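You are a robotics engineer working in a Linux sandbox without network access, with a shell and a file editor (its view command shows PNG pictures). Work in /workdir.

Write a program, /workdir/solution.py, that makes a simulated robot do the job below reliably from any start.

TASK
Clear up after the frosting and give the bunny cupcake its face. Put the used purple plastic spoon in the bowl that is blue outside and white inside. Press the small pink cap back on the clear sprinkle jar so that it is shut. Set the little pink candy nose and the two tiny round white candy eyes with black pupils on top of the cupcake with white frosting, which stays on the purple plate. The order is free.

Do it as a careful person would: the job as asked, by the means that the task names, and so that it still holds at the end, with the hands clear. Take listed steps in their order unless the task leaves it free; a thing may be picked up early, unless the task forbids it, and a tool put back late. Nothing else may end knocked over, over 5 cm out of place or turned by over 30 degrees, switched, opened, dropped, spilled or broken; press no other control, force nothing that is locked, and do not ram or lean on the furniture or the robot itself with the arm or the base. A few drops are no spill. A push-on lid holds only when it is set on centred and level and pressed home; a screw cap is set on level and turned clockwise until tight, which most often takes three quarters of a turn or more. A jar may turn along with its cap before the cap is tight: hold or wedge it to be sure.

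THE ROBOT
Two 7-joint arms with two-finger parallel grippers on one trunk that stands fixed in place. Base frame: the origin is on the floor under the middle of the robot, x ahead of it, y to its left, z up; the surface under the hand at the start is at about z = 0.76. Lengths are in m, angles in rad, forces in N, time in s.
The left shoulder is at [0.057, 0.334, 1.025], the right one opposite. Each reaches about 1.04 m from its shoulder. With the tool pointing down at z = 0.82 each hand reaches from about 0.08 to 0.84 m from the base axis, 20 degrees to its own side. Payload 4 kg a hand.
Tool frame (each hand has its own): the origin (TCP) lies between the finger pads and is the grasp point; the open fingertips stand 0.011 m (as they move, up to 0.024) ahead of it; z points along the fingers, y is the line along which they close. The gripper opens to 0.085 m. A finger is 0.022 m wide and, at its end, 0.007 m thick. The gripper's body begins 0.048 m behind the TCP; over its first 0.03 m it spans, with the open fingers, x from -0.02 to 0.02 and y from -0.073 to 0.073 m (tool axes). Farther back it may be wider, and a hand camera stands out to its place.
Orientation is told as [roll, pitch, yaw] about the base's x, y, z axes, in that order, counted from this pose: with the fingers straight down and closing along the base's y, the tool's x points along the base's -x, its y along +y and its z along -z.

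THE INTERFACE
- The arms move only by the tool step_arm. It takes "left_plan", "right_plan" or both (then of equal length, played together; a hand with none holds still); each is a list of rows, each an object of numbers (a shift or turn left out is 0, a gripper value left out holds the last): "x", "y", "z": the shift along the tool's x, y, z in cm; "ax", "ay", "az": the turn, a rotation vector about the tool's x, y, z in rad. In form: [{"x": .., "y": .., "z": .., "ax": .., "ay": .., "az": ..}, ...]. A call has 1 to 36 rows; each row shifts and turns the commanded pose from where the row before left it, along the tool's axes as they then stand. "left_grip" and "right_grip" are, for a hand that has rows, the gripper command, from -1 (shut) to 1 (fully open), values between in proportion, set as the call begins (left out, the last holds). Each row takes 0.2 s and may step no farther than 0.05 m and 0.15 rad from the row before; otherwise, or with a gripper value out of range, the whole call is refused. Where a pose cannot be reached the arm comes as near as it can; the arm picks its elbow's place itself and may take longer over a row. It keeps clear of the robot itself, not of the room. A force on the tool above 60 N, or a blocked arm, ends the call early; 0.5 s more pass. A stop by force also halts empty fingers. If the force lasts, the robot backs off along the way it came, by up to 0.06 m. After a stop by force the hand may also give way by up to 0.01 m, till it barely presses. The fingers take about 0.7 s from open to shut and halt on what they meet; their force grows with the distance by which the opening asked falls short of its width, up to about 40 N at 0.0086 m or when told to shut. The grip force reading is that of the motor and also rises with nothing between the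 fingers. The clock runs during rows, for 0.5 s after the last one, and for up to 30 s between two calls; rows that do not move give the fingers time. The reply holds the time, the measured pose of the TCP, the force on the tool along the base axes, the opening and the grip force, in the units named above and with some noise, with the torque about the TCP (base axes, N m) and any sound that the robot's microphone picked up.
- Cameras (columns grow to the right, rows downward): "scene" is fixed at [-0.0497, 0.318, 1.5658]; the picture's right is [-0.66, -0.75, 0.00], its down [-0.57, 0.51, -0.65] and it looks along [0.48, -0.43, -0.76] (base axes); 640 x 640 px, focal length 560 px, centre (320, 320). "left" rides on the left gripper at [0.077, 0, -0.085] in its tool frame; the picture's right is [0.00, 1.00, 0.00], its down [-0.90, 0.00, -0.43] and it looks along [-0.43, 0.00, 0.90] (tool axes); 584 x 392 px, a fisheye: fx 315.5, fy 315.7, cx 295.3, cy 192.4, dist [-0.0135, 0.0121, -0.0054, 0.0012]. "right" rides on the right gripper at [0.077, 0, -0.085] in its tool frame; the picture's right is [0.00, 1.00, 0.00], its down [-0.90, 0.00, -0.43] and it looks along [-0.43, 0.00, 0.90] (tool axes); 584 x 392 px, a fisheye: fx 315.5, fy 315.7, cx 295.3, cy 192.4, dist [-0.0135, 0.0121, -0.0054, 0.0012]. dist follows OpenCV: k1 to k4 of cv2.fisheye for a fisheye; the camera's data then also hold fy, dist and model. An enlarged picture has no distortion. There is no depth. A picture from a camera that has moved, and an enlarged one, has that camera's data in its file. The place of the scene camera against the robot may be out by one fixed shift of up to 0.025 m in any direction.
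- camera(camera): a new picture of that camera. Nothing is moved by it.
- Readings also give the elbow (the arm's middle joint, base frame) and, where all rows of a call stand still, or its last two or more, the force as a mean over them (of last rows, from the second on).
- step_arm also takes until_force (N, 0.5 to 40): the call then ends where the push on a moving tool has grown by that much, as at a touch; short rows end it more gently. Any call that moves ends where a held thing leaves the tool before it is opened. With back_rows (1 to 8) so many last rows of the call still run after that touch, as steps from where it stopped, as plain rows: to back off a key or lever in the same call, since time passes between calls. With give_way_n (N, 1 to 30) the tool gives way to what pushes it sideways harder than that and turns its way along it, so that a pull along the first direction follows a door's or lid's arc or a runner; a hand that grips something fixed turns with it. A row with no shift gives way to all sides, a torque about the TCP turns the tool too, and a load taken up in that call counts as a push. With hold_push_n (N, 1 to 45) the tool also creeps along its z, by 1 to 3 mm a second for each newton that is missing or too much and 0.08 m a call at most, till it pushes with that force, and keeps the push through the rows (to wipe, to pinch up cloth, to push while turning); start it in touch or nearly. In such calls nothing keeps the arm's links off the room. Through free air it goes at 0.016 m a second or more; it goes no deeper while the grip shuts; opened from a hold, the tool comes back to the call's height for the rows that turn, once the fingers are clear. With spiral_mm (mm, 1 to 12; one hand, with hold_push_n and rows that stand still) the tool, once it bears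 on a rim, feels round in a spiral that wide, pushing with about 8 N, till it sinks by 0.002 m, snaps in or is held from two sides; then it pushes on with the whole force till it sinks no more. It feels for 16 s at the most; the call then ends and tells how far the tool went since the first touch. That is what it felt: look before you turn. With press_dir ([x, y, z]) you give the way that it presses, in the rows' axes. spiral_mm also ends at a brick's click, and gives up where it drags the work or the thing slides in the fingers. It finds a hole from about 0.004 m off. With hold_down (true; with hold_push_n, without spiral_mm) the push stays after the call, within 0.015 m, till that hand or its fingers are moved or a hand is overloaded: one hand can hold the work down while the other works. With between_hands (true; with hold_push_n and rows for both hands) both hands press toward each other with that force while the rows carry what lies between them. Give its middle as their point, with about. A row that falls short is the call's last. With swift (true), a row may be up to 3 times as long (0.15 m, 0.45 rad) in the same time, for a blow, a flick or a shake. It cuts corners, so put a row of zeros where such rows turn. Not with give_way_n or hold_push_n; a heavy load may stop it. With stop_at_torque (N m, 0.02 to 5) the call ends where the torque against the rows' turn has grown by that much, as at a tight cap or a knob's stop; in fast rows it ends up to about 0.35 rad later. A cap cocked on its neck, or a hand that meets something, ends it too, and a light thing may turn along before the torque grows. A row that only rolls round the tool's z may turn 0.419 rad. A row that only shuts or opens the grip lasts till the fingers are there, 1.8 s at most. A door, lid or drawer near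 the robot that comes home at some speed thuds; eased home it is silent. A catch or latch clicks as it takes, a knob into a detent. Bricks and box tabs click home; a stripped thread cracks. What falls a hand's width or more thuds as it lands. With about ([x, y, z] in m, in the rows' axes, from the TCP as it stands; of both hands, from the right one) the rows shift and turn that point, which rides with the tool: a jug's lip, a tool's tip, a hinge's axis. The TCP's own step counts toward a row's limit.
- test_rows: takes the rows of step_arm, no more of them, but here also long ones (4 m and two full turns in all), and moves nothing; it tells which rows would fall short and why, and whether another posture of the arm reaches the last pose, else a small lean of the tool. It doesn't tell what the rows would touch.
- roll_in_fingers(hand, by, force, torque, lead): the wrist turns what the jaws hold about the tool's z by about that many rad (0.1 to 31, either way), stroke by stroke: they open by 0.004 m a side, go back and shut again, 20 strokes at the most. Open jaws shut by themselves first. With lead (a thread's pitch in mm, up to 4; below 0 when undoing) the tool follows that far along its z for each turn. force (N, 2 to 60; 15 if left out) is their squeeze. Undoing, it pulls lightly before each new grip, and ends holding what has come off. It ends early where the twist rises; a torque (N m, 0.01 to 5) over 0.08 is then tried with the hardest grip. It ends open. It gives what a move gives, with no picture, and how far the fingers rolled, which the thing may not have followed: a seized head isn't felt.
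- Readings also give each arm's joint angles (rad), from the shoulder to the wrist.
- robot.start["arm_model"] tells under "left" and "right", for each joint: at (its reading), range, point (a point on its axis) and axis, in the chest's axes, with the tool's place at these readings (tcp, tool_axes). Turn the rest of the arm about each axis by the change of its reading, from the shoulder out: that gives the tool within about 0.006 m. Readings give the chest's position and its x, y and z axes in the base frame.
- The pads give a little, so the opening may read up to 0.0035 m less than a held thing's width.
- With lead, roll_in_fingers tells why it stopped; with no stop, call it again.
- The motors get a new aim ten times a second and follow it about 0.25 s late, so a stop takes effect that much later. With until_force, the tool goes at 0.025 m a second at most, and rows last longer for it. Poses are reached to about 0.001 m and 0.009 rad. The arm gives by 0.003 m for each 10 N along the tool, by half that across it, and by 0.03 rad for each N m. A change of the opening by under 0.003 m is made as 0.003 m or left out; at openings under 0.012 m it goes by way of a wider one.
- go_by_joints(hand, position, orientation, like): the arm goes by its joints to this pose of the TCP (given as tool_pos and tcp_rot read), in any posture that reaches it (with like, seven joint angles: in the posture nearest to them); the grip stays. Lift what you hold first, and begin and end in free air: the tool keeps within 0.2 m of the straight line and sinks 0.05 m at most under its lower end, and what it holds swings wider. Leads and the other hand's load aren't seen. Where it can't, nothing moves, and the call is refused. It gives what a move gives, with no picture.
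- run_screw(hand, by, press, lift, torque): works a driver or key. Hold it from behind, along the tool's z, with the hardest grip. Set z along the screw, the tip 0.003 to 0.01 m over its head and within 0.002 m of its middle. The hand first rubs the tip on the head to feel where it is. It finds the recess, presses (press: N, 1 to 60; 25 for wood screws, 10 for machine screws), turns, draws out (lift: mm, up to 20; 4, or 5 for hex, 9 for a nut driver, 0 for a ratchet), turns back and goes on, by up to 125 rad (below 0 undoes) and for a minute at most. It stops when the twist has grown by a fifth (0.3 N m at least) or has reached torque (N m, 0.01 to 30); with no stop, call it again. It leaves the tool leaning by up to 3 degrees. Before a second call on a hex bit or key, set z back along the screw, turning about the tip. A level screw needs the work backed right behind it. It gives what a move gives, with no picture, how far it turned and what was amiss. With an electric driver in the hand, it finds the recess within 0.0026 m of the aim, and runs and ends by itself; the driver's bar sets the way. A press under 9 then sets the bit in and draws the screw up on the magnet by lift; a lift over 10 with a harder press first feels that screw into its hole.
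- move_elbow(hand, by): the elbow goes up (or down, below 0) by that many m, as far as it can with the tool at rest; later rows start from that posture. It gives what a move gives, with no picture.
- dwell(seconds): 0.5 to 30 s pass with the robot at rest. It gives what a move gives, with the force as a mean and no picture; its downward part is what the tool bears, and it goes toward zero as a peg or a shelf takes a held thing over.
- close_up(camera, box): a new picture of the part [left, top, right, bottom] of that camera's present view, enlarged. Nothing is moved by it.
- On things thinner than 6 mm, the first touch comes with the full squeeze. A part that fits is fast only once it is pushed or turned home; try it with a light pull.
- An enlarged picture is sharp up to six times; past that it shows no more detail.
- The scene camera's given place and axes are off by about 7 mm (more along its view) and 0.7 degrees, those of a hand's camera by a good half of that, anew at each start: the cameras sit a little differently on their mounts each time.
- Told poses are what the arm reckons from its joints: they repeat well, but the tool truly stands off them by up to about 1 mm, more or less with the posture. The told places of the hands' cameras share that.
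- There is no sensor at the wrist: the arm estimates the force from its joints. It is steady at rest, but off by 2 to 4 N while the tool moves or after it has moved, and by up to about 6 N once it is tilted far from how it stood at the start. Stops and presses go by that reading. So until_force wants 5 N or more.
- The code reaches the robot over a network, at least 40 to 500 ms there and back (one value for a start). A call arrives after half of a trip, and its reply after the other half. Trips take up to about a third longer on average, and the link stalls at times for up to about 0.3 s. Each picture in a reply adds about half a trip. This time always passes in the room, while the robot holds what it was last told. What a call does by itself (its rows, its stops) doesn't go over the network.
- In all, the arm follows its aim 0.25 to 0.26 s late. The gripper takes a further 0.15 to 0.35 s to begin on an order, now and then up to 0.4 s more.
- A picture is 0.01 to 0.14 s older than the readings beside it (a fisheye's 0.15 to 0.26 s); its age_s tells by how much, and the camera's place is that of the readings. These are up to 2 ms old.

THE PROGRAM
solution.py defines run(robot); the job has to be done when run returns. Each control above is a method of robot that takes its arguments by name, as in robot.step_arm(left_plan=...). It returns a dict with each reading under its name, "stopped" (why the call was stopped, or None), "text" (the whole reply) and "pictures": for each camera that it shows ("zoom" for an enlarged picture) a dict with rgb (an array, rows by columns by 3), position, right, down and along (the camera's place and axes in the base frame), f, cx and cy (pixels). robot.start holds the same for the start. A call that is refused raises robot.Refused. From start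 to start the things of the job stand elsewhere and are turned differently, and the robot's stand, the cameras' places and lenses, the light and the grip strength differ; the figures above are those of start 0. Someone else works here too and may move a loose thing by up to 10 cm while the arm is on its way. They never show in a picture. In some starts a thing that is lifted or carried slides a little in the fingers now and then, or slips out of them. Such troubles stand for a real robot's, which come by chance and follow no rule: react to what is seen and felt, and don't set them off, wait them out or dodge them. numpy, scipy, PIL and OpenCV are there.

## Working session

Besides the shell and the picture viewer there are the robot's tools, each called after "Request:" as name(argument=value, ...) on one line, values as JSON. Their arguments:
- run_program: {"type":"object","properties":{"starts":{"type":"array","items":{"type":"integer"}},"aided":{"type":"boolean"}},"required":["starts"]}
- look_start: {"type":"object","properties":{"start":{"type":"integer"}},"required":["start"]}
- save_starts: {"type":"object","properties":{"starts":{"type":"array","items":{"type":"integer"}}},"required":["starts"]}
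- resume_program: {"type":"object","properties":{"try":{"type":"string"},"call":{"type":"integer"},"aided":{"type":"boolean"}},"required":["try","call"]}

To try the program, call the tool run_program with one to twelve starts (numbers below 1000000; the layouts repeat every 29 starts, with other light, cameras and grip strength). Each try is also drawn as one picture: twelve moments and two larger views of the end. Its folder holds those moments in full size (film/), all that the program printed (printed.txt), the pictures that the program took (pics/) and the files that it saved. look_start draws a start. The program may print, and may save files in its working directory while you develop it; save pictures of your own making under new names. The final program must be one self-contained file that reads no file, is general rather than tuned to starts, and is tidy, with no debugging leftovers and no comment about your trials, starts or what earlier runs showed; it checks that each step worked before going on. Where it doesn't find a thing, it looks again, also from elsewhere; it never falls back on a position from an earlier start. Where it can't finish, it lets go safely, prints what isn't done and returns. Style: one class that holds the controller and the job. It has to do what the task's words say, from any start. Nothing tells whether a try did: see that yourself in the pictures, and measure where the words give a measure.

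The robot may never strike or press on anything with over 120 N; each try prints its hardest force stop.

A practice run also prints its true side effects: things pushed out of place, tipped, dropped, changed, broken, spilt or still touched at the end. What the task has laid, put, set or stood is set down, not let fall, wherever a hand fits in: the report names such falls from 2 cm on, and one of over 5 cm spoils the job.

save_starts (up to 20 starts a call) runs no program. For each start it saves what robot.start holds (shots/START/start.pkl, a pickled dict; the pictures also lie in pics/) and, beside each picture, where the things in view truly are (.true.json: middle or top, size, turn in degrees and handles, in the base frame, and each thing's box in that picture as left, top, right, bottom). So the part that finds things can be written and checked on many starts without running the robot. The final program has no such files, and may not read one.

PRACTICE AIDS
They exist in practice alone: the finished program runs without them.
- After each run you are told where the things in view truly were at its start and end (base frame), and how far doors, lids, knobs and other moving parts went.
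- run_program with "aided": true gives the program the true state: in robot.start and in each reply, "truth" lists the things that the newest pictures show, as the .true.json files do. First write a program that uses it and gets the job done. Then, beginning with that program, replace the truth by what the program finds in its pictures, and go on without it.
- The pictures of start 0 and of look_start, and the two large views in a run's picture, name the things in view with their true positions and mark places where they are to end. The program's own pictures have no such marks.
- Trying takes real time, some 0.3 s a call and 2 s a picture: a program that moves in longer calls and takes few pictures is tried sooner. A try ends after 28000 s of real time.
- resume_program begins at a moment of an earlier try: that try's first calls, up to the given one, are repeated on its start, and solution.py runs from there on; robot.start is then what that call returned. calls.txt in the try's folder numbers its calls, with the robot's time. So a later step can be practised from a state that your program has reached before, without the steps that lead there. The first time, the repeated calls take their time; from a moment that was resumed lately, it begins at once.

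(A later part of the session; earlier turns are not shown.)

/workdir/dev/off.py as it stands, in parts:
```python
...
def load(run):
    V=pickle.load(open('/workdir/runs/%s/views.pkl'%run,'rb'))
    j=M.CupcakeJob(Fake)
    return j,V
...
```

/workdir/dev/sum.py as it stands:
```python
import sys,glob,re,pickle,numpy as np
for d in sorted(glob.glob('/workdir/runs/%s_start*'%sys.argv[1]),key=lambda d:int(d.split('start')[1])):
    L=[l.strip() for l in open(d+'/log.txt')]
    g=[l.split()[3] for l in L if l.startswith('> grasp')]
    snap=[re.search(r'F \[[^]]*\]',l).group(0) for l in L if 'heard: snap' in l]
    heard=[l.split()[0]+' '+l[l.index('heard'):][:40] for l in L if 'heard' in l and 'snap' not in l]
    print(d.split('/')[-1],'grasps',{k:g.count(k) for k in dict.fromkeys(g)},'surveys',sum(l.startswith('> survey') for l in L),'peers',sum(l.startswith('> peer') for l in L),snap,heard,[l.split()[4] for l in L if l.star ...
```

Request:
run_program(starts=[5,7,9,10,11,12,14,15,16,17,18], aided=true)

```text
start 5: the program ran to its end; ended at 306 s after 156 calls; force stops 0; side effects: none; picture: runs/027_start5/film.png
truly, at the start (base frame, m): plastic spoon middle [0.487, -0.32, 0.766], turned 39.0 degrees; cereal bowl middle [0.489, -0.153, 0.794], turned -98.0 degrees; sprinkle jar middle [0.469, 0.398, 0.812], turned 113.0 degrees; candy nose middle [0.58, 0.053, 0.762], turned 8.0 degrees; frosted cupcake middle [0.352, 0.063, 0.789]; candy eye middle [0.373, 0.19, 0.762], turned 34.0 degrees; golden syrup bottle flip lid middle [0.62, 0.5, 0.931], turned to -0.0 degrees (shut 0.0, open 150.0); jar cap middle [0.43, 0.24, 0.765], turned 90.0 degrees; golden syrup bottle middle [0.62, 0.5, 0.843], turned 110.0 degrees; sugar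 bunny ear middle [0.392, 0.005, 0.765], turned 114.0 degrees; sugar bunny ear middle [0.404, 0.032, 0.765], turned 98.0 degrees; liquorice whisker middle [0.328, 0.001, 0.764], turned 150.0 degrees; plastic spoon middle [0.41, 0.519, 0.766], turned -174.0 degrees; plastic plate middle [0.35, 0.044, 0.77], turned 93.0 degrees; liquorice whisker middle [0.316, 0.026, 0.764], turned 120.0 degrees; liquorice whisker middle [0.295, 0.05, 0.764], turned 90.0 degrees
truly, at the end (base frame, m): plastic spoon middle [0.495, -0.179, 0.808], turned 107.0 degrees; cereal bowl middle [0.489, -0.153, 0.794], turned -98.0 degrees; sprinkle jar middle [0.469, 0.402, 0.812], turned 114.0 degrees; candy nose middle [0.374, 0.063, 0.811], turned 18.0 degrees; frosted cupcake middle [0.352, 0.063, 0.789]; candy eye middle [0.357, 0.045, 0.813], turned -127.0 degrees; candy eye middle [0.358, 0.08, 0.812], turned 87.0 degrees; jar cap middle [0.469, 0.402, 0.861], turned 90.0 degrees; plastic spoon middle [0.41, 0.519, 0.766], turned -174.0 degrees; golden syrup bottle flip lid middle [0.62, 0.5, 0.931], turned to -0.0 degrees (shut 0.0, open 150.0); plain cupcake in a blue case middle [0.39, 0.654, 0.801]; golden syrup bottle middle [0.62, 0.5, 0.843], turned 110.0 degrees; cooling rack middle [0.5, 0.69, 0.769], turned 180.0 degrees; plain cupcake in a pink case middle [0.5, 0.73, 0.801]; turntable platter middle [0.665, -0.43, 0.823], turned to 0.0 degrees (shut 0.0, open 360.0); plain cupcake in a yellow case middle [0.61, 0.651, 0.802]
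truly, parts that move: golden syrup bottle flip lid turns from 0 (shut) to 150 (open) degrees: -0 at the start, -0 to -0 on the way, -0 at the end; turntable platter turns from 0 (shut) to 360 (open) degrees: 0 at the start, 0 to 0 on the way, 0 at the end

start 7: the program ran to its end; ended at 309 s after 151 calls; force stops 0; side effects: none; picture: runs/027_start7/film.png
truly, at the start (base frame, m): plastic spoon middle [0.408, -0.302, 0.766], turned 23.0 degrees; cereal bowl middle [0.515, -0.124, 0.794], turned 90.0 degrees; sprinkle jar middle [0.726, 0.337, 0.812], turned 66.0 degrees; candy nose middle [0.53, 0.106, 0.762], turned 101.0 degrees; frosted cupcake middle [0.352, 0.045, 0.789]; golden syrup bottle flip lid middle [0.62, 0.5, 0.931], turned to -0.0 degrees (shut 0.0, open 150.0); jar cap middle [0.43, 0.24, 0.765], turned 90.0 degrees; golden syrup bottle middle [0.62, 0.5, 0.843], turned 110.0 degrees; plastic spoon middle [0.41, 0.501, 0.766], turned -174.0 degrees; sugar bunny ear middle [0.392, -0.013, 0.765], turned 114.0 degrees; sugar bunny ear middle [0.404, 0.014, 0.765], turned 98.0 degrees; liquorice whisker middle [0.328, -0.017, 0.764], turned 150.0 degrees; plastic plate middle [0.35, 0.026, 0.77], turned 93.0 degrees; liquorice whisker middle [0.316, 0.008, 0.764], turned 120.0 degrees; liquorice whisker middle [0.295, 0.032, 0.764], turned 90.0 degrees; plain cupcake in a blue case middle [0.389, 0.655, 0.801]
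truly, at the end (base frame, m): plastic spoon middle [0.502, -0.101, 0.808], turned -62.0 degrees; cereal bowl middle [0.515, -0.124, 0.794], turned 90.0 degrees; sprinkle jar middle [0.727, 0.333, 0.812], turned 65.0 degrees; candy nose middle [0.375, 0.044, 0.811], turned 147.0 degrees; frosted cupcake middle [0.352, 0.045, 0.789]; candy eye middle [0.358, 0.061, 0.812], turned -175.0 degrees; candy eye middle [0.356, 0.028, 0.813], turned 84.0 degrees; plastic spoon middle [0.41, 0.501, 0.766], turned -174.0 degrees; golden syrup bottle flip lid middle [0.62, 0.5, 0.931], turned to -0.0 degrees (shut 0.0, open 150.0); plain cupcake in a blue case middle [0.389, 0.655, 0.801]; golden syrup bottle middle [0.62, 0.5, 0.843], turned 110.0 degrees; cooling rack middle [0.5, 0.69, 0.769], turned -180.0 degrees; turntable platter middle [0.665, -0.43, 0.823], turned to 0.0 degrees (shut 0.0, open 360.0); plain cupcake in a yellow case middle [0.609, 0.651, 0.802]; cake turntable middle [0.665, -0.43, 0.786], turned 90.0 degrees; jar cap middle [0.727, 0.333, 0.861], turned 93.0 degrees
truly, parts that move: golden syrup bottle flip lid turns from 0 (shut) to 150 (open) degrees: -0 at the start, -0 to -0 on the way, -0 at the end; turntable platter turns from 0 (shut) to 360 (open) degrees: 0 at the start, 0 to 0 on the way, 0 at the end

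start 9: the program ran to its end; ended at 292 s after 145 calls; force stops 0; side effects: none; picture: runs/027_start9/film.png
truly, at the start (base frame, m): plastic spoon middle [0.39, -0.275, 0.766], turned 161.0 degrees; cereal bowl middle [0.631, -0.2, 0.794], turned 90.0 degrees; sprinkle jar middle [0.523, 0.275, 0.812], turned 93.0 degrees; candy nose middle [0.65, 0.084, 0.762], turned 62.0 degrees; frosted cupcake middle [0.468, -0.031, 0.789]; candy eye middle [0.738, 0.276, 0.762], turned 116.0 degrees; sugar bunny ear middle [0.508, -0.089, 0.765], turned 114.0 degrees; plastic plate middle [0.466, -0.05, 0.77], turned 93.0 degrees; sugar bunny ear middle [0.52, -0.062, 0.765], turned 98.0 degrees; jar cap middle [0.48, 0.19, 0.765], turned 90.0 degrees; golden syrup bottle flip lid middle [0.67, 0.45, 0.931], turned to -0.0 degrees (shut 0.0, open 150.0); plastic spoon middle [0.526, 0.425, 0.766], turned -174.0 degrees
truly, at the end (base frame, m): plastic spoon middle [0.657, -0.207, 0.807], turned 164.0 degrees; cereal bowl middle [0.631, -0.2, 0.794], turned 90.0 degrees; sprinkle jar middle [0.523, 0.271, 0.812], turned 92.0 degrees; candy nose middle [0.489, -0.03, 0.811], turned 62.0 degrees; frosted cupcake middle [0.468, -0.031, 0.789]; candy eye middle [0.475, -0.015, 0.812], turned 96.0 degrees; candy eye middle [0.473, -0.047, 0.813], turned 153.0 degrees; plain cupcake in a blue case middle [0.44, 0.605, 0.801]; jar cap middle [0.523, 0.271, 0.861], turned 90.0 degrees; plastic spoon middle [0.526, 0.425, 0.766], turned -174.0 degrees; golden syrup bottle flip lid middle [0.67, 0.45, 0.931], turned to -0.0 degrees (shut 0.0, open 150.0); cooling rack middle [0.55, 0.64, 0.769], turned -180.0 degrees; plain cupcake in a pink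 case middle [0.549, 0.68, 0.801]; golden syrup bottle middle [0.67, 0.45, 0.843], turned 110.0 degrees; turntable platter middle [0.715, -0.48, 0.823], turned to 0.0 degrees (shut 0.0, open 360.0); cake turntable middle [0.715, -0.48, 0.786], turned 90.0 degrees
truly, parts that move: golden syrup bottle flip lid turns from 0 (shut) to 150 (open) degrees: -0 at the start, -0 to -0 on the way, -0 at the end; turntable platter turns from 0 (shut) to 360 (open) degrees: 0 at the start, 0 to 0 on the way, 0 at the end

start 10: the program ran to its end; ended at 283 s after 145 calls; force stops 0; side effects: none; picture: runs/027_start10/film.png
truly, at the start (base frame, m): plastic spoon middle [0.337, -0.48, 0.766], turned 9.0 degrees; cereal bowl middle [0.391, -0.308, 0.794], turned -71.0 degrees; sprinkle jar middle [0.615, 0.179, 0.812], turned -54.0 degrees; candy nose middle [0.6, 0.094, 0.762], turned -16.0 degrees; frosted cupcake middle [0.302, -0.042, 0.789]; candy eye middle [0.702, 0.131, 0.762], turned 83.0 degrees; candy eye middle [0.533, 0.096, 0.762], turned -94.0 degrees; plastic plate middle [0.645, -0.201, 0.77], turned 86.0 degrees; sugar bunny ear middle [0.648, -0.239, 0.765], turned -100.0 degrees; turntable platter middle [0.615, -0.43, 0.823], turned to 0.0 degrees (shut 0.0, open 360.0); sugar bunny ear middle [0.68, -0.236, 0.765], turned 100.0 degrees; sugar bunny ear middle [0.685, -0.196, 0.765], turned 82.0 degrees; sugar bunny ear middle [0.342, -0.1, 0.765], turned 114.0 degrees; sugar bunny ear middle [0.678, -0.159, 0.765], turned 130.0 degrees; sugar bunny ear middle [0.354, -0.073, 0.765], turned 98.0 degrees; jar cap middle [0.38, 0.24, 0.765], turned 90.0 degrees
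truly, at the end (base frame, m): plastic spoon middle [0.385, -0.281, 0.807], turned -82.0 degrees; cereal bowl middle [0.391, -0.308, 0.794], turned -71.0 degrees; sprinkle jar middle [0.615, 0.175, 0.812], turned -55.0 degrees; candy nose middle [0.325, -0.042, 0.811], turned -17.0 degrees; frosted cupcake middle [0.302, -0.042, 0.789]; candy eye middle [0.307, -0.059, 0.813], turned 145.0 degrees; candy eye middle [0.308, -0.027, 0.812], turned -56.0 degrees; turntable platter middle [0.615, -0.43, 0.823], turned to 0.0 degrees (shut 0.0, open 360.0); cake turntable middle [0.615, -0.43, 0.786], turned 90.0 degrees; jar cap middle [0.615, 0.175, 0.861], turned 91.0 degrees
truly, parts that move: turntable platter turns from 0 (shut) to 360 (open) degrees: 0 at the start, 0 to 0 on the way, 0 at the end; golden syrup bottle flip lid turns from 0 (shut) to 150 (open) degrees: -0 at the start, -0 to -0 on the way, -0 at the end

start 11: the program ran to its end; ended at 54 s after 52 calls; force stops 0; side effects: none; picture: runs/027_start11/film.png
truly, at the start (base frame, m): plastic spoon middle [0.475, -0.588, 0.766], turned -163.0 degrees; cereal bowl middle [0.515, -0.329, 0.794], turned 90.0 degrees; sprinkle jar middle [0.544, 0.045, 0.812], turned -154.0 degrees; candy nose middle [0.63, -0.128, 0.762], turned 135.0 degrees; frosted cupcake middle [0.352, -0.16, 0.789]; candy eye middle [0.673, -0.011, 0.762], turned 47.0 degrees; candy eye middle [0.538, -0.128, 0.762], turned 83.0 degrees; sugar bunny ear middle [0.392, -0.218, 0.765], turned 114.0 degrees; sugar bunny ear middle [0.404, -0.191, 0.765], turned 98.0 degrees; liquorice whisker middle [0.328, -0.222, 0.764], turned 150.0 degrees; plastic plate middle [0.35, -0.179, 0.77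], turned 93.0 degrees; liquorice whisker middle [0.316, -0.197, 0.764], turned 120.0 degrees; liquorice whisker middle [0.296, -0.173, 0.764], turned 90.0 degrees; turntable platter middle [0.665, -0.53, 0.823], turned to 0.0 degrees (shut 0.0, open 360.0); plastic plate middle [0.695, -0.319, 0.77], turned 86.0 degrees; sugar bunny ear middle [0.698, -0.357, 0.765], turned -100.0 degrees
truly, at the end (base frame, m): plastic spoon middle [0.475, -0.588, 0.766], turned -163.0 degrees; cereal bowl middle [0.515, -0.329, 0.794], turned 90.0 degrees; sprinkle jar middle [0.544, 0.045, 0.812], turned -154.0 degrees; candy nose middle [0.63, -0.128, 0.762], turned 135.0 degrees; frosted cupcake middle [0.352, -0.16, 0.789]; candy eye middle [0.673, -0.011, 0.762], turned 47.0 degrees; candy eye middle [0.538, -0.128, 0.762], turned 83.0 degrees; golden syrup bottle flip lid middle [0.62, 0.4, 0.931], turned to -0.0 degrees (shut 0.0, open 150.0); golden syrup bottle middle [0.62, 0.4, 0.843], turned 110.0 degrees; sugar bunny ear middle [0.404, -0.191, 0.765], turned 98.0 degrees; plastic spoon middle [0.41, 0.296, 0.766], turned -174.0 degrees; plain cupcake in a yellow case middle [0.609, 0.551, 0.802]; jar cap middle [0.43, 0.14, 0.765], turned 90.0 degrees; plain cupcake in a blue case middle [0.39, 0.555, 0.801]; plastic plate middle [0.35, -0.179, 0.77], turned 93.0 degrees; sugar bunny ear middle [0.392, -0.218, 0.765], turned 114.0 degrees
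truly, parts that move: turntable platter turns from 0 (shut) to 360 (open) degrees: 0 at the start, 0 to 0 on the way, 0 at the end; golden syrup bottle flip lid turns from 0 (shut) to 150 (open) degrees: -0 at the start, -0 to -0 on the way, -0 at the end
At the cap: a pose is out of reach
At the cap: a pose is out of reach
At the cap: a pose is out of reach
At the cap: a pose is out of reach
At the cap: a pose is out of reach
At the cap: a pose is out of reach
At the nose: a pose is out of reach
At the nose: a pose is out of reach
At the nose: a pose is out of reach
At the nose: a pose is out of reach
At the nose: a pose is out of reach
At the nose: a pose is out of reach
At the eye: a pose is out of reach
At the eye: a pose is out of reach
At the eye: a pose is out of reach
At the eye: a pose is out of reach
At the eye: a pose is out of reach
At the eye: a pose is out of reach
At the eye: a pose is out of reach
At the eye: a pose is out of reach
At the spoon: a pose is out of reach
At the spoon: a pose is out of reach
At the spoon: a pose is out of reach
At the spoon: a pose is out of reach
At the spoon: a pose is out of reach
At the end: a pose is out of reach
Not done: the jar is not shut
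Not done: the nose is not on the cupcake
Not done: an eye is not on the cupcake
Not done: the spoon is not in the bowl

start 12: the program ran to its end; ended at 358 s after 157 calls; force stops 0; side effects: none; picture: runs/027_start12/film.png
truly, at the start (base frame, m): plastic spoon middle [0.437, -0.433, 0.766], turned -29.0 degrees; cereal bowl middle [0.381, -0.28, 0.794], turned -179.0 degrees; sprinkle jar middle [0.766, 0.168, 0.812], turned -121.0 degrees; candy nose middle [0.562, -0.085, 0.762], turned 59.0 degrees; frosted cupcake middle [0.352, -0.075, 0.789]; candy eye middle [0.477, -0.196, 0.762], turned 143.0 degrees; jar cap middle [0.43, 0.19, 0.765], turned 90.0 degrees; sugar bunny ear middle [0.392, -0.133, 0.765], turned 114.0 degrees; sugar bunny ear middle [0.404, -0.106, 0.765], turned 98.0 degrees; liquorice whisker middle [0.328, -0.137, 0.764], turned 150.0 degrees; plastic plate middle [0.35, -0.094, 0.77], turned 93.0 degrees; liquorice whisker middle [0.316, -0.112, 0.764], turned 120.0 degrees; liquorice whisker middle [0.295, -0.088, 0.764], turned 90.0 degrees; golden syrup bottle flip lid middle [0.62, 0.45, 0.931], turned to -0.0 degrees (shut 0.0, open 150.0); plastic spoon middle [0.41, 0.381, 0.766], turned -174.0 degrees; sponge middle [0.735, -0.049, 0.776]
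truly, at the end (base frame, m): plastic spoon middle [0.375, -0.254, 0.807], turned -77.0 degrees; cereal bowl middle [0.381, -0.28, 0.794], turned -179.0 degrees; sprinkle jar middle [0.768, 0.165, 0.812], turned -119.0 degrees; candy nose middle [0.374, -0.074, 0.811], turned 64.0 degrees; frosted cupcake middle [0.352, -0.075, 0.789]; candy eye middle [0.359, -0.091, 0.812], turned 167.0 degrees; candy eye middle [0.357, -0.06, 0.812], turned 137.0 degrees; plain cupcake in a blue case middle [0.39, 0.605, 0.801]; golden syrup bottle flip lid middle [0.62, 0.45, 0.931], turned to -0.0 degrees (shut 0.0, open 150.0); golden syrup bottle middle [0.62, 0.45, 0.843], turned 110.0 degrees; cooling rack middle [0.5, 0.64, 0.769], turned -180.0 degrees; plain cupcake in a pink case middle [0.499, 0.68, 0.801]; plain cupcake in a yellow case middle [0.609, 0.601, 0.802]; turntable platter middle [0.665, -0.48, 0.823], turned to 0.0 degrees (shut 0.0, open 360.0); cake turntable middle [0.665, -0.48, 0.786], turned 90.0 degrees; liquorice whisker middle [0.328, -0.137, 0.764], turned 150.0 degrees
truly, parts that move: golden syrup bottle flip lid turns from 0 (shut) to 150 (open) degrees: -0 at the start, -0 to -0 on the way, -0 at the end; turntable platter turns from 0 (shut) to 360 (open) degrees: 0 at the start, 0 to 0 on the way, 0 at the end
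At the eye: the eye has been moved

start 14: the program ran to its end; ended at 622 s after 365 calls; force stops 0; side effects: none; picture: runs/027_start14/film.png
truly, at the start (base frame, m): plastic spoon middle [0.42, -0.361, 0.766], turned 66.0 degrees; cereal bowl middle [0.478, -0.146, 0.794], turned -3.0 degrees; sprinkle jar middle [0.511, 0.387, 0.812], turned 15.0 degrees; candy nose middle [0.493, 0.025, 0.762], turned 166.0 degrees; frosted cupcake middle [0.352, 0.065, 0.789]; golden syrup bottle flip lid middle [0.62, 0.5, 0.931], turned to -0.0 degrees (shut 0.0, open 150.0); jar cap middle [0.43, 0.24, 0.765], turned 90.0 degrees; golden syrup bottle middle [0.62, 0.5, 0.843], turned 110.0 degrees; sugar bunny ear middle [0.392, 0.007, 0.765], turned 114.0 degrees; liquorice whisker middle [0.328, 0.003, 0.764], turned 150.0 degrees; sugar bunny ear middle [0.404, 0.034, 0.765], turned 98.0 degrees; plastic plate middle [0.35, 0.046, 0.77], turned 93.0 degrees; liquorice whisker middle [0.316, 0.028, 0.764], turned 120.0 degrees; plastic spoon middle [0.41, 0.521, 0.766], turned -174.0 degrees; liquorice whisker middle [0.295, 0.052, 0.764], turned 90.0 degrees; ramekin middle [0.725, 0.445, 0.783], turned 90.0 degrees
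truly, at the end (base frame, m): plastic spoon middle [0.42, -0.361, 0.766], turned 66.0 degrees; cereal bowl middle [0.478, -0.146, 0.794], turned -3.0 degrees; sprinkle jar middle [0.511, 0.387, 0.812], turned 15.0 degrees; candy nose middle [0.493, 0.025, 0.762], turned 166.0 degrees; frosted cupcake middle [0.352, 0.065, 0.789]; candy eye middle [0.578, 0.173, 0.762], turned 0.0 degrees; turntable platter middle [0.665, -0.43, 0.823], turned to 0.0 degrees (shut 0.0, open 360.0); sugar bunny ear middle [0.404, 0.034, 0.765], turned 98.0 degrees; sugar bunny ear middle [0.392, 0.007, 0.765], turned 114.0 degrees; plastic plate middle [0.35, 0.046, 0.77], turned 93.0 degrees; liquorice whisker middle [0.328, 0.003, 0.764], turned 150.0 degrees; jar cap middle [0.43, 0.24, 0.765], turned 90.0 degrees; sponge middle [0.735, 0.091, 0.776]; liquorice whisker middle [0.295, 0.052, 0.764], turned 90.0 degrees; plastic plate middle [0.695, -0.094, 0.77], turned 86.0 degrees; sugar bunny ear middle [0.728, -0.052, 0.765], turned 130.0 degrees
truly, parts that move: golden syrup bottle flip lid turns from 0 (shut) to 150 (open) degrees: -0 at the start, -0 to -0 on the way, -0 at the end; turntable platter turns from 0 (shut) to 360 (open) degrees: 0 at the start, 0 to 0 on the way, 0 at the end
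At the cap: a pose is out of reach
At the cap: a pose is out of reach
At the cap: a pose is out of reach
At the cap: a pose is out of reach
At the cap: a pose is out of reach
At the cap: a pose is out of reach
At the nose: a pose is out of reach
At the nose: a pose is out of reach
At the nose: a pose is out of reach
At the nose: a pose is out of reach
At the nose: a pose is out of reach
At the nose: a pose is out of reach
At the eye: a pose is out of reach
At the eye: a pose is out of reach
At the eye: a pose is out of reach
At the eye: a pose is out of reach
At the eye: a pose is out of reach
At the eye: a pose is out of reach
At the eye: a pose is out of reach
At the eye: a pose is out of reach
At the spoon: a pose is out of reach
At the spoon: a pose is out of reach
At the spoon: a pose is out of reach
At the spoon: a pose is out of reach
At the spoon: a pose is out of reach
At the end: a pose is out of reach
Not done: the jar is not shut
Not done: the nose is not on the cupcake
Not done: an eye is not on the cupcake
Not done: the spoon is not in the bowl

start 15: the program ran to its end; ended at 376 s after 187 calls; force stops 0; side effects: none; picture: runs/027_start15/film.png
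truly, at the start (base frame, m): plastic spoon middle [0.393, -0.498, 0.766], turned 89.0 degrees; cereal bowl middle [0.515, -0.272, 0.794], turned 90.0 degrees; sprinkle jar middle [0.601, 0.212, 0.812], turned -38.0 degrees; candy nose middle [0.703, 0.074, 0.762], turned 135.0 degrees; frosted cupcake middle [0.352, -0.103, 0.789]; jar cap middle [0.43, 0.19, 0.765], turned 90.0 degrees; sugar bunny ear middle [0.392, -0.161, 0.765], turned 114.0 degrees; sugar bunny ear middle [0.404, -0.134, 0.765], turned 98.0 degrees; plastic plate middle [0.35, -0.122, 0.77], turned 93.0 degrees; liquorice whisker middle [0.328, -0.165, 0.764], turned 150.0 degrees; liquorice whisker middle [0.316, -0.14, 0.764], turned 120.0 degrees; liquorice whisker middle [0.296, -0.116, 0.764], turned 90.0 degrees; plastic spoon middle [0.41, 0.353, 0.766], turned -174.0 degrees; golden syrup bottle flip lid middle [0.62, 0.45, 0.931], turned to -0.0 degrees (shut 0.0, open 150.0); golden syrup bottle middle [0.62, 0.45, 0.843], turned 110.0 degrees; plastic plate middle [0.695, -0.262, 0.77], turned 86.0 degrees
truly, at the end (base frame, m): plastic spoon middle [0.519, -0.299, 0.807], turned 95.0 degrees; cereal bowl middle [0.515, -0.272, 0.794], turned 90.0 degrees; sprinkle jar middle [0.601, 0.207, 0.812], turned -39.0 degrees; candy nose middle [0.376, -0.103, 0.81], turned 147.0 degrees; frosted cupcake middle [0.352, -0.103, 0.789]; candy eye middle [0.358, -0.087, 0.812], turned 117.0 degrees; candy eye middle [0.356, -0.118, 0.812], turned 173.0 degrees; plain cupcake in a blue case middle [0.39, 0.605, 0.801]; golden syrup bottle flip lid middle [0.62, 0.45, 0.931], turned to -0.0 degrees (shut 0.0, open 150.0); plastic spoon middle [0.41, 0.353, 0.766], turned -174.0 degrees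; golden syrup bottle middle [0.62, 0.45, 0.843], turned 110.0 degrees; cooling rack middle [0.5, 0.64, 0.769], turned -180.0 degrees; plain cupcake in a pink case middle [0.499, 0.68, 0.801]; plain cupcake in a yellow case middle [0.609, 0.601, 0.802]; turntable platter middle [0.665, -0.48, 0.823], turned to 0.0 degrees (shut 0.0, open 360.0); cake turntable middle [0.665, -0.48, 0.786], turned 90.0 degrees
truly, parts that move: golden syrup bottle flip lid turns from 0 (shut) to 150 (open) degrees: -0 at the start, -0 to -0 on the way, -0 at the end; turntable platter turns from 0 (shut) to 360 (open) degrees: 0 at the start, 0 to 0 on the way, 0 at the end
At the nose: stopped in row 6 (left hand): the held thing left the tool; the commanded pose is now the measured one

start 16: the program ran to its end; ended at 357 s after 156 calls; force stops 0; side effects: none; picture: runs/027_start16/film.png
truly, at the start (base frame, m): plastic spoon middle [0.336, -0.234, 0.766], turned -114.0 degrees; cereal bowl middle [0.592, -0.2, 0.794], turned 90.0 degrees; sprinkle jar middle [0.736, 0.17, 0.812], turned 46.0 degrees; candy nose middle [0.596, 0.145, 0.762], turned -97.0 degrees; frosted cupcake middle [0.429, -0.031, 0.789]; candy eye middle [0.722, 0.071, 0.762], turned 130.0 degrees; candy eye middle [0.701, 0.239, 0.762], turned -119.0 degrees; golden syrup bottle flip lid middle [0.62, 0.45, 0.931], turned to -0.0 degrees (shut 0.0, open 150.0); jar cap middle [0.43, 0.19, 0.765], turned 90.0 degrees; golden syrup bottle middle [0.62, 0.45, 0.843], turned 110.0 degrees; plastic spoon middle [0.487, 0.425, 0.766], turned -174.0 degrees; liquorice whisker middle [0.393, -0.068, 0.764], turned 120.0 degrees; liquorice whisker middle [0.405, -0.093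, 0.764], turned 150.0 degrees; liquorice whisker middle [0.372, -0.044, 0.764], turned 90.0 degrees; plastic plate middle [0.427, -0.05, 0.77], turned 93.0 degrees; sugar bunny ear middle [0.469, -0.089, 0.765], turned 114.0 degrees
truly, at the end (base frame, m): plastic spoon middle [0.603, -0.175, 0.807], turned -115.0 degrees; cereal bowl middle [0.592, -0.2, 0.794], turned 90.0 degrees; sprinkle jar middle [0.737, 0.166, 0.812], turned 47.0 degrees; candy nose middle [0.452, -0.032, 0.811], turned -99.0 degrees; frosted cupcake middle [0.429, -0.031, 0.789]; candy eye middle [0.434, -0.048, 0.813], turned 52.0 degrees; candy eye middle [0.434, -0.014, 0.812], turned 94.0 degrees; plain cupcake in a blue case middle [0.39, 0.604, 0.801]; plastic spoon middle [0.487, 0.425, 0.766], turned -174.0 degrees; golden syrup bottle middle [0.62, 0.45, 0.843], turned 110.0 degrees; cooling rack middle [0.5, 0.64, 0.769], turned 180.0 degrees; plain cupcake in a yellow case middle [0.61, 0.601, 0.802]; turntable platter middle [0.665, -0.48, 0.823], turned to 0.0 degrees (shut 0.0, open 360.0); cake turntable middle [0.665, -0.48, 0.786], turned 90.0 degrees
truly, parts that move: golden syrup bottle flip lid turns from 0 (shut) to 150 (open) degrees: -0 at the start, -0 to -0 on the way, -0 at the end; turntable platter turns from 0 (shut) to 360 (open) degrees: 0 at the start, 0 to 0 on the way, 0 at the end

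start 17: the program ran to its end; ended at 315 s after 153 calls; force stops 0; side effects: none; picture: runs/027_start17/film.png
truly, at the start (base frame, m): plastic spoon middle [0.463, -0.346, 0.766], turned -103.0 degrees; cereal bowl middle [0.597, -0.2, 0.794], turned 90.0 degrees; sprinkle jar middle [0.584, 0.215, 0.812], turned -30.0 degrees; candy nose middle [0.613, 0.141, 0.762], turned 43.0 degrees; frosted cupcake middle [0.434, -0.031, 0.789]; golden syrup bottle flip lid middle [0.67, 0.45, 0.931], turned to -0.0 degrees (shut 0.0, open 150.0); jar cap middle [0.48, 0.19, 0.765], turned 90.0 degrees; sugar bunny ear middle [0.474, -0.089, 0.765], turned 114.0 degrees; liquorice whisker middle [0.41, -0.093, 0.764], turned 150.0 degrees; plastic plate middle [0.432, -0.05, 0.77], turned 93.0 degrees; sugar bunny ear middle [0.486, -0.062, 0.765], turned 98.0 degrees; liquorice whisker middle [0.398, -0.068, 0.764], turned 120.0 degrees; plastic spoon middle [0.492, 0.425, 0.766], turned -174.0 degrees; golden syrup bottle middle [0.67, 0.45, 0.843], turned 110.0 degrees; ramekin middle [0.775, 0.395, 0.783], turned 90.0 degrees; plain cupcake in a blue case middle [0.44, 0.604, 0.801]
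truly, at the end (base frame, m): plastic spoon middle [0.602, -0.172, 0.806], turned -104.0 degrees; cereal bowl middle [0.597, -0.2, 0.794], turned 90.0 degrees; sprinkle jar middle [0.588, 0.212, 0.812], turned -30.0 degrees; candy nose middle [0.457, -0.031, 0.811], turned 47.0 degrees; frosted cupcake middle [0.434, -0.031, 0.789]; candy eye middle [0.44, -0.015, 0.812], turned -97.0 degrees; candy eye middle [0.438, -0.047, 0.812], turned -174.0 degrees; plain cupcake in a blue case middle [0.44, 0.604, 0.801]; plastic spoon middle [0.492, 0.425, 0.766], turned -174.0 degrees; golden syrup bottle flip lid middle [0.67, 0.45, 0.931], turned to -0.0 degrees (shut 0.0, open 150.0); cooling rack middle [0.55, 0.64, 0.769], turned 180.0 degrees; plain cupcake in a pink case middle [0.55, 0.68, 0.801]; golden syrup bottle middle [0.67, 0.45, 0.843], turned 110.0 degrees; jar cap middle [0.588, 0.212, 0.861], turned 90.0 degrees; plain cupcake in a yellow case middle [0.66, 0.601, 0.802]; turntable platter middle [0.715, -0.48, 0.823], turned to 0.0 degrees (shut 0.0, open 360.0)
truly, parts that move: golden syrup bottle flip lid turns from 0 (shut) to 150 (open) degrees: -0 at the start, -0 to -0 on the way, -0 at the end; turntable platter turns from 0 (shut) to 360 (open) degrees: 0 at the start, 0 to 0 on the way, 0 at the end

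start 18: the program ran to its end; ended at 342 s after 161 calls; force stops 0; side effects: none; picture: runs/027_start18/film.png
truly, at the start (base frame, m): plastic spoon middle [0.419, -0.435, 0.766], turned -56.0 degrees; cereal bowl middle [0.565, -0.248, 0.794], turned -172.0 degrees; sprinkle jar middle [0.648, 0.114, 0.812], turned -117.0 degrees; candy nose middle [0.651, -0.041, 0.762], turned 64.0 degrees; frosted cupcake middle [0.424, -0.031, 0.789]; candy eye middle [0.687, 0.001, 0.762], turned 132.0 degrees; candy eye middle [0.545, -0.051, 0.762], turned -156.0 degrees; jar cap middle [0.43, 0.19, 0.765], turned 90.0 degrees; liquorice whisker middle [0.4, -0.093, 0.764], turned 150.0 degrees; sugar bunny ear middle [0.464, -0.089, 0.765], turned 114.0 degrees; golden syrup bottle flip lid middle [0.62, 0.45, 0.931], turned to -0.0 degrees (shut 0.0, open 150.0); plastic plate middle [0.422, -0.05, 0.77], turned 93.0 degrees; sugar bunny ear middle [0.476, -0.062, 0.765], turned 98.0 degrees; liquorice whisker middle [0.367, -0.044, 0.764], turned 90.0 degrees; plastic spoon middle [0.482, 0.425, 0.766], turned -174.0 degrees; golden syrup bottle middle [0.62, 0.45, 0.843], turned 110.0 degrees
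truly, at the end (base frame, m): plastic spoon middle [0.568, -0.222, 0.808], turned -93.0 degrees; cereal bowl middle [0.565, -0.248, 0.794], turned -172.0 degrees; sprinkle jar middle [0.647, 0.1, 0.812], turned -116.0 degrees; candy nose middle [0.446, -0.029, 0.811], turned 64.0 degrees; frosted cupcake middle [0.424, -0.031, 0.789]; candy eye middle [0.428, -0.047, 0.812], turned -159.0 degrees; candy eye middle [0.429, -0.016, 0.812], turned -21.0 degrees; turntable platter middle [0.665, -0.48, 0.823], turned to 0.0 degrees (shut 0.0, open 360.0); cake turntable middle [0.665, -0.48, 0.786], turned 90.0 degrees
truly, parts that move: golden syrup bottle flip lid turns from 0 (shut) to 150 (open) degrees: -0 at the start, -0 to -0 on the way, -0 at the end; turntable platter turns from 0 (shut) to 360 (open) degrees: 0 at the start, 0 to 0 on the way, 0 at the end
```

```bash
cd /workdir/dev; python3 sum.py 027; for s in 11 14; do echo == $s; head -24 ../runs/027_start$s/log.txt | cut -c1-330; done
```

```text
027_start5 grasps {'cap': 1, 'nose': 1, 'eye': 4, 'spoon': 1} surveys 1 peers 12 ['F [-2.7, -1.3, 14.5]'] [] []
027_start7 grasps {'cap': 1, 'nose': 1, 'eye': 3, 'spoon': 1} surveys 1 peers 12 ['F [-2.8, 0.2, 21.0]'] [] []
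027_start9 grasps {'cap': 1, 'nose': 1, 'eye': 2, 'spoon': 1} surveys 1 peers 12 ['F [-3.0, -0.7, 23.8]'] [] []
027_start10 grasps {'cap': 1, 'nose': 1, 'eye': 2, 'spoon': 1} surveys 1 peers 12 ['F [-1.9, 0.5, 16.6]'] [] []
027_start11 grasps {} surveys 26 peers 0 [] [] []
027_start12 grasps {'cap': 1, 'nose': 1, 'eye': 2, 'spoon': 1} surveys 1 peers 14 ['F [-2.1, -0.3, 17.3]'] [] []
027_start14 grasps {} surveys 26 peers 0 [] [] []
027_start15 grasps {'cap': 1, 'nose': 2, 'eye': 3, 'spoon': 1} surveys 1 peers 17 ['F [-2.1, 1.8, 22.4]'] [] []
027_start16 grasps {'cap': 1, 'nose': 1, 'eye': 2, 'spoon': 1} surveys 1 peers 12 ['F [-2.1, 1.2, 16.8]'] [] []
027_start17 grasps {'cap': 1, 'nose': 1, 'eye': 3, 'spoon': 1} surveys 1 peers 12 ['F [-2.3, 0.8, 19.7]'] [] []
027_start18 grasps {'cap': 1, 'nose': 1, 'eye': 3, 'spoon': 1} surveys 1 peers 12 ['F [-1.9, -2.4, 19.2]'] [] []
== 11
> survey
  #1 l t1.0 n2 [0.4584 0.0317 1.1488] F [0.1, -0.4, 0.0] w 0.0852 g0.0
  #1 r t1.0 n2 [0.4365 -0.3238 1.0590] F [0.1, 0.3, 0.1] w 0.0852 g0.0
  #2 l t4.7 n36 [0.4787 0.1510 1.1099] F [-0.1, -0.6, 2.3] w 0.0852 g0.0 right hand out of reach, approached as far as the arm can: row 13 (row 13: joint 1 at its end (1 is at the sho
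  #2 r t4.7 n36 [0.5117 -0.0525 1.0071] F [-0.4, 0.1, 0.1] w 0.0852 g0.1 right hand out of reach, approached as far as the arm can: row 13 (row 13: joint 1 at its end (1 is at the sho
  !! RuntimeError a pose is out of reach
> recover
> survey
  #3 l t5.7 n2 [0.4787 0.1509 1.1099] F [-0.8, -0.5, 2.6] w 0.0852 g0.1
  #3 r t5.7 n2 [0.5116 -0.0527 1.0073] F [-1.6, 0.6, -0.9] w 0.0852 g0.0
  #4 l t6.6 n30 [0.4802 0.1609 1.1069] F [-1.5, -1.3, 1.2] w 0.0852 g0.0 right hand out of reach, approached as far as the arm can: row 1 (row 1: joint 1 at its end (1 is at the shoul
  #4 r t6.6 n30 [0.5116 -0.0527 1.0074] F [-1.3, 0.9, -1.1] w 0.0852 g0.1 right hand out of reach, approached as far as the arm can: row 1 (row 1: joint 1 at its end (1 is at the shoul
  !! RuntimeError a pose is out of reach
> recover
> survey
  #5 l t7.7 n2 [0.4799 0.1605 1.1073] F [-1.5, -1.2, 1.1] w 0.0852 g0.0
  #5 r t7.7 n2 [0.5109 -0.0534 1.0076] F [-1.3, 0.4, -0.3] w 0.0852 g0.1
  #6 l t8.6 n29 [0.4814 0.1700 1.1039] F [-2.1, -0.4, 2.7] w 0.0852 g0.1 right hand out of reach, approached as far as the arm can: row 1 (row 1: joint 1 at its end (1 is at the shoul
  #6 r t8.6 n29 [0.5110 -0.0536 1.0075] F [-1.3, 0.4, -0.4] w 0.0852 g0.1 right hand out of reach, approached as far as the arm can: row 1 (row 1: joint 1 at its end (1 is at the shoul
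  !! RuntimeError a pose is out of reach
> recover
> survey
  #7 l t9.7 n2 [0.4814 0.1697 1.1038] F [-1.5, -0.4, 1.7] w 0.0852 g0.0
  #7 r t9.7 n2 [0.5110 -0.0536 1.0075] F [-1.4, 0.4, -0.5] w 0.0852 g0.0
== 14
> survey
  #1 l t1.0 n2 [0.4514 0.3021 1.0954] F [0.1, -0.2, -0.1] w 0.0852 g0.0
  #1 r t1.0 n2 [0.3672 -0.0817 1.1414] F [0.1, 0.1, 0.1] w 0.0852 g0.1
  #2 l t8.9 n36 [0.5137 0.3907 1.0381] F [0.0, 1.5, -0.4] w 0.0852 g0.1
  #2 r t8.9 n36 [0.5199 -0.0201 0.9996] F [0.3, -1.2, 0.1] w 0.0852 g0.1
  #3 l t11.0 n7 [0.5199 0.4005 1.0313] F [-1.1, 1.2, 1.7] w 0.0852 g0.1
  #3 r t11.0 n7 [0.5199 -0.0201 0.9997] F [0.4, -1.0, 0.0] w 0.0852 g0.1
  #4 VIEW 0
  #5 VIEW 1
  #6 l t14.2 n9 [0.5203 0.1998 0.9991] F [1.6, 1.6, -0.3] w 0.0852 g0.0
  #6 r t14.2 n9 [0.5196 -0.2799 1.0300] F [1.1, -1.8, -0.2] w 0.0852 g0.1
  #7 VIEW 2
  #8 VIEW 3
  #9 l t19.1 n17 [0.5802 0.1804 1.0307] F [0.6, 0.7, -0.3] w 0.0852 g0.1
  #9 r t19.1 n17 [0.5503 -0.3202 1.0301] F [0.7, -0.2, 0.3] w 0.0852 g0.0
  #10 VIEW 4
  #11 VIEW 5
  #12 l t23.9 n17 [0.5205 0.2206 1.0290] F [0.1, 0.8, -0.2] w 0.0852 g0.1
  #12 r t23.9 n17 [0.5196 -0.2001 0.9990] F [1.1, -2.6, 0.7] w 0.0852 g0.0
  #13 VIEW 6
  #14 VIEW 7
  #15 l t26.9 n10 [0.5198 0.0573 1.0065] F [0.3, -0.4, 0.7] w 0.0852 g0.1 left hand out of reach, approached as far as the arm can: row 4 (row 4: joint 1 at its end (1 is at the should
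  #15 r t26.9 n10 [0.5204 -0.3596 1.0155] F [0.3, -1.6, 1.0] w 0.0852 g0.1 left hand out of reach, approached as far as the arm can: row 4 (row 4: joint 1 at its end (1 is at the should
  !! RuntimeError a pose is out of reach
```

```bash
cd /workdir; ls runs/027_start11 shots | head -70 | tr '\n' ' '; head -12 runs/027_start11/calls.txt | cut -c1-400; python3 - <<'EOF'
import pickle,glob,numpy as np
for f in sorted(glob.glob('/workdir/shots/*/start.pkl'),key=lambda f:int(f.split('/')[-2])):
    s=pickle.load(open(f,'rb'))
    print(f.split('/')[-2],*[ (np.round(s[h+'_tool_pos'],2).tolist(), round(s[h+'_tcp_rot'][2],2), np.round(s[h+'_joint angles'],2).tolist()) for h in ('left','right')])
EOF
```

```text
runs/027_start11: calls.txt film film.png log.txt pics printed.txt solution.py views.pkl  shots: 0 1 10 11 12 13 14 15 16 17 18 2 3 4 5 6 7 8 9 1 1.0 s step_arm
2 4.7 s step_arm
3 5.7 s step_arm
4 6.6 s step_arm
5 7.7 s step_arm
6 8.6 s step_arm
7 9.7 s step_arm
8 10.6 s step_arm
9 11.7 s step_arm
10 12.6 s step_arm
11 13.6 s step_arm
12 14.5 s step_arm
0 ([0.47, 0.27, 1.08], 0.0, [-0.63, 0.53, -1.29, 1.43, 0.5, 1.56, 2.51]) ([0.45, -0.11, 1.11], 0.0, [0.22, 0.36, -0.46, 1.24, 0.15, 1.57, 2.49])
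1 ([0.43, 0.16, 1.14], 0.0, [0.13, 0.25, -0.4, 1.3, 0.1, 1.61, 2.62]) ([0.42, -0.2, 1.14], 0.0, [-0.24, 0.23, -0.79, 1.38, 0.16, 1.6, 2.62])
2 ([0.45, 0.11, 1.06], 0.0, [0.24, 0.36, -0.42, 1.4, 0.15, 1.41, 2.48]) ([0.41, -0.21, 1.1], 0.0, [-0.4, 0.22, -0.9, 1.52, 0.17, 1.48, 2.63])
3 ([0.45, 0.11, 1.12], 0.0, [0.22, 0.35, -0.46, 1.22, 0.16, 1.6, 2.49]) ([0.39, -0.25, 1.14], 0.0, [-0.88, 0.41, -1.63, 1.49, 0.41, 1.67, 2.42])
4 ([0.42, 0.2, 1.1], 0.0, [-0.17, 0.22, -0.67, 1.48, 0.14, 1.49, 2.64]) ([0.44, -0.14, 1.13], 0.0, [0.11, 0.31, -0.53, 1.26, 0.16, 1.6, 2.53])
5 ([0.46, 0.28, 1.07], 0.0, [-0.4, 0.3, -0.69, 1.49, 0.19, 1.42, 2.84]) ([0.45, -0.09, 1.12], -0.0, [0.32, 0.39, -0.39, 1.16, 0.14, 1.62, 2.47])
6 ([0.44, 0.13, 1.09], 0.0, [0.05, 0.33, -0.61, 1.38, 0.19, 1.48, 2.49]) ([0.41, -0.2, 1.12], 0.0, [-0.37, 0.24, -0.93, 1.43, 0.19, 1.57, 2.6])
7 ([0.43, 0.33, 1.07], 0.0, [-0.92, 0.41, -1.32, 1.59, 0.4, 1.45, 2.72]) ([0.44, -0.13, 1.12], 0.0, [0.1, 0.32, -0.56, 1.28, 0.17, 1.58, 2.51])
8 ([0.42, 0.2, 1.11], 0.0, [-0.03, 0.18, -0.48, 1.47, 0.09, 1.5, 2.7]) ([0.36, -0.1, 1.15], 0.0, [0.59, 0.16, -0.08, 1.36, 0.01, 1.62, 2.48])
9 ([0.42, 0.19, 1.13], 0.0, [-0.15, 0.23, -0.69, 1.38, 0.14, 1.58, 2.62]) ([0.43, -0.17, 1.08], 0.0, [-0.25, 0.33, -0.91, 1.49, 0.26, 1.45, 2.48])
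10 ([0.41, 0.21, 1.12], 0.0, [0.15, 0.15, -0.22, 1.48, 0.03, 1.52, 2.77]) ([0.49, -0.23, 1.04], 0.0, [-0.4, 0.52, -1.04, 1.43, 0.45, 1.44, 2.51])
11 ([0.46, 0.03, 1.15], -0.0, [0.52, 0.48, -0.24, 0.92, 0.11, 1.76, 2.43]) ([0.44, -0.32, 1.06], 0.01, [2.14, -0.67, 1.43, 1.66, 0.66, 1.59, 2.41])
12 ([0.45, 0.11, 1.07], 0.0, [0.22, 0.35, -0.42, 1.4, 0.14, 1.42, 2.5]) ([0.41, -0.21, 1.12], 0.0, [-0.6, 0.35, -1.31, 1.46, 0.34, 1.58, 2.45])
13 ([0.44, 0.15, 1.1], 0.0, [0.1, 0.29, -0.49, 1.38, 0.14, 1.5, 2.56]) ([0.41, -0.21, 1.08], 0.0, [-0.59, 0.36, -1.28, 1.57, 0.35, 1.47, 2.44])
14 ([0.45, 0.3, 1.1], 0.0, [2.3, -0.78, 1.3, 1.51, 0.77, 1.8, 2.26]) ([0.37, -0.08, 1.14], 0.0, [0.65, 0.19, -0.03, 1.34, 0.0, 1.61, 2.46])
15 ([0.42, 0.19, 1.07], 0.0, [-0.07, 0.23, -0.56, 1.55, 0.12, 1.4, 2.64]) ([0.43, -0.17, 1.08], 0.0, [-0.13, 0.29, -0.72, 1.48, 0.19, 1.44, 2.54])
16 ([0.48, 0.25, 1.06], 0.0, [-0.32, 0.39, -0.76, 1.44, 0.27, 1.41, 2.7]) ([0.36, -0.09, 1.14], 0.0, [0.6, 0.18, -0.08, 1.36, 0.01, 1.61, 2.47])
17 ([0.48, 0.26, 1.08], 0.0, [-0.18, 0.32, -0.5, 1.41, 0.15, 1.45, 2.82]) ([0.45, -0.11, 1.09], 0.0, [0.16, 0.36, -0.54, 1.32, 0.18, 1.5, 2.46])
18 ([0.42, 0.18, 1.1], 0.0, [-0.38, 0.35, -1.09, 1.46, 0.31, 1.51, 2.44]) ([0.4, -0.23, 1.1], 0.0, [-0.71, 0.32, -1.33, 1.55, 0.31, 1.52, 2.51])
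```

```bash
cd /workdir; python3 - <<'EOF'
import pickle,numpy as np
s=pickle.load(open('/workdir/shots/11/start.pkl','rb'))
for h in ('left','right'):
    m=s['arm_model'][h]
    print(h, m.keys() if isinstance(m,dict) else type(m))
    for k,v in m.items():
        if isinstance(v,list) and isinstance(v[0],dict):
            for j in v: print('  ',j)
        else: print(k,v)
print(s['right_elbow'],s['left_elbow'])
EOF
grep -n "go_by_joints" -r dev src | head
```

```text
left dict_keys(['at', 'range', 'point', 'axis', 'slides', 'tcp', 'tool_axes'])
at [0.52325, 0.47857, -0.23702, 0.91438, 0.11048, 1.75877, 2.4295]
range [[-3.05433, 3.05433], [-2.19911, 2.19911], [-3.05433, 3.05433], [0.03491, 2.53073], [-3.05433, 3.05433], [-2.04204, 2.04204], [-3.05433, 3.05433]]
point [[0.06, 0.33, -0.1284], [0.0627, 0.3347, 0.0], [0.1498, 0.2918, 0.1867], [0.2295, 0.2386, 0.3742], [0.38, 0.0999, 0.4138], [0.4586, 0.0317, 0.4336], [0.4585, 0.0315, 0.2662]]
axis [[0.0, 0.0, -1.0], [0.4996, 0.8662, 0.0], [0.399, -0.2301, 0.8876], [0.6662, 0.7379, -0.1081], [0.7427, -0.6431, 0.187], [0.6546, 0.756, 0.0001], [0.0001, 0.0001, -1.0]]
slides [False, False, False, False, False, False, False]
tcp [0.4585, 0.0316, 0.1241]
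tool_axes [[-1.0, 0.0015, -0.0001], [0.0015, 1.0, 0.0001], [0.0001, 0.0001, -1.0]]
right dict_keys(['at', 'range', 'point', 'axis', 'slides', 'tcp', 'tool_axes'])
at [2.14536, -0.66672, 1.42977, 1.66068, 0.66357, 1.58965, 2.40594]
range [[-3.05433, 3.05433], [-2.19911, 2.19911], [-3.05433, 3.05433], [0.03491, 2.53073], [-3.05433, 3.05433], [-2.04204, 2.04204], [-3.05433, 3.05433]]
point [[0.06, -0.33, -0.1284], [0.0645, -0.3271, 0.0], [0.1406, -0.4328, 0.1653], [0.2078, -0.5384, 0.3345], [0.3582, -0.394, 0.3418], [0.4362, -0.3224, 0.3435], [0.4362, -0.3231, 0.176]]
axis [[0.0, 0.0, 1.0], [-0.8394, -0.5435, 0.0], [-0.3361, 0.5191, -0.7858], [-0.5409, 0.5767, 0.6123], [-0.7377, -0.6749, -0.016], [-0.6749, 0.7379, -0.0044], [-0.0009, 0.0052, 1.0]]
slides [False, False, False, False, False, False, False]
tcp [0.4364, -0.3239, 0.034]
tool_axes [[-1.0, -0.0053, -0.0009], [-0.0053, 1.0, -0.0052], [0.0009, -0.0052, -1.0]]
[0.208, -0.538, 1.3592] [0.229, 0.2389, 1.399]
```

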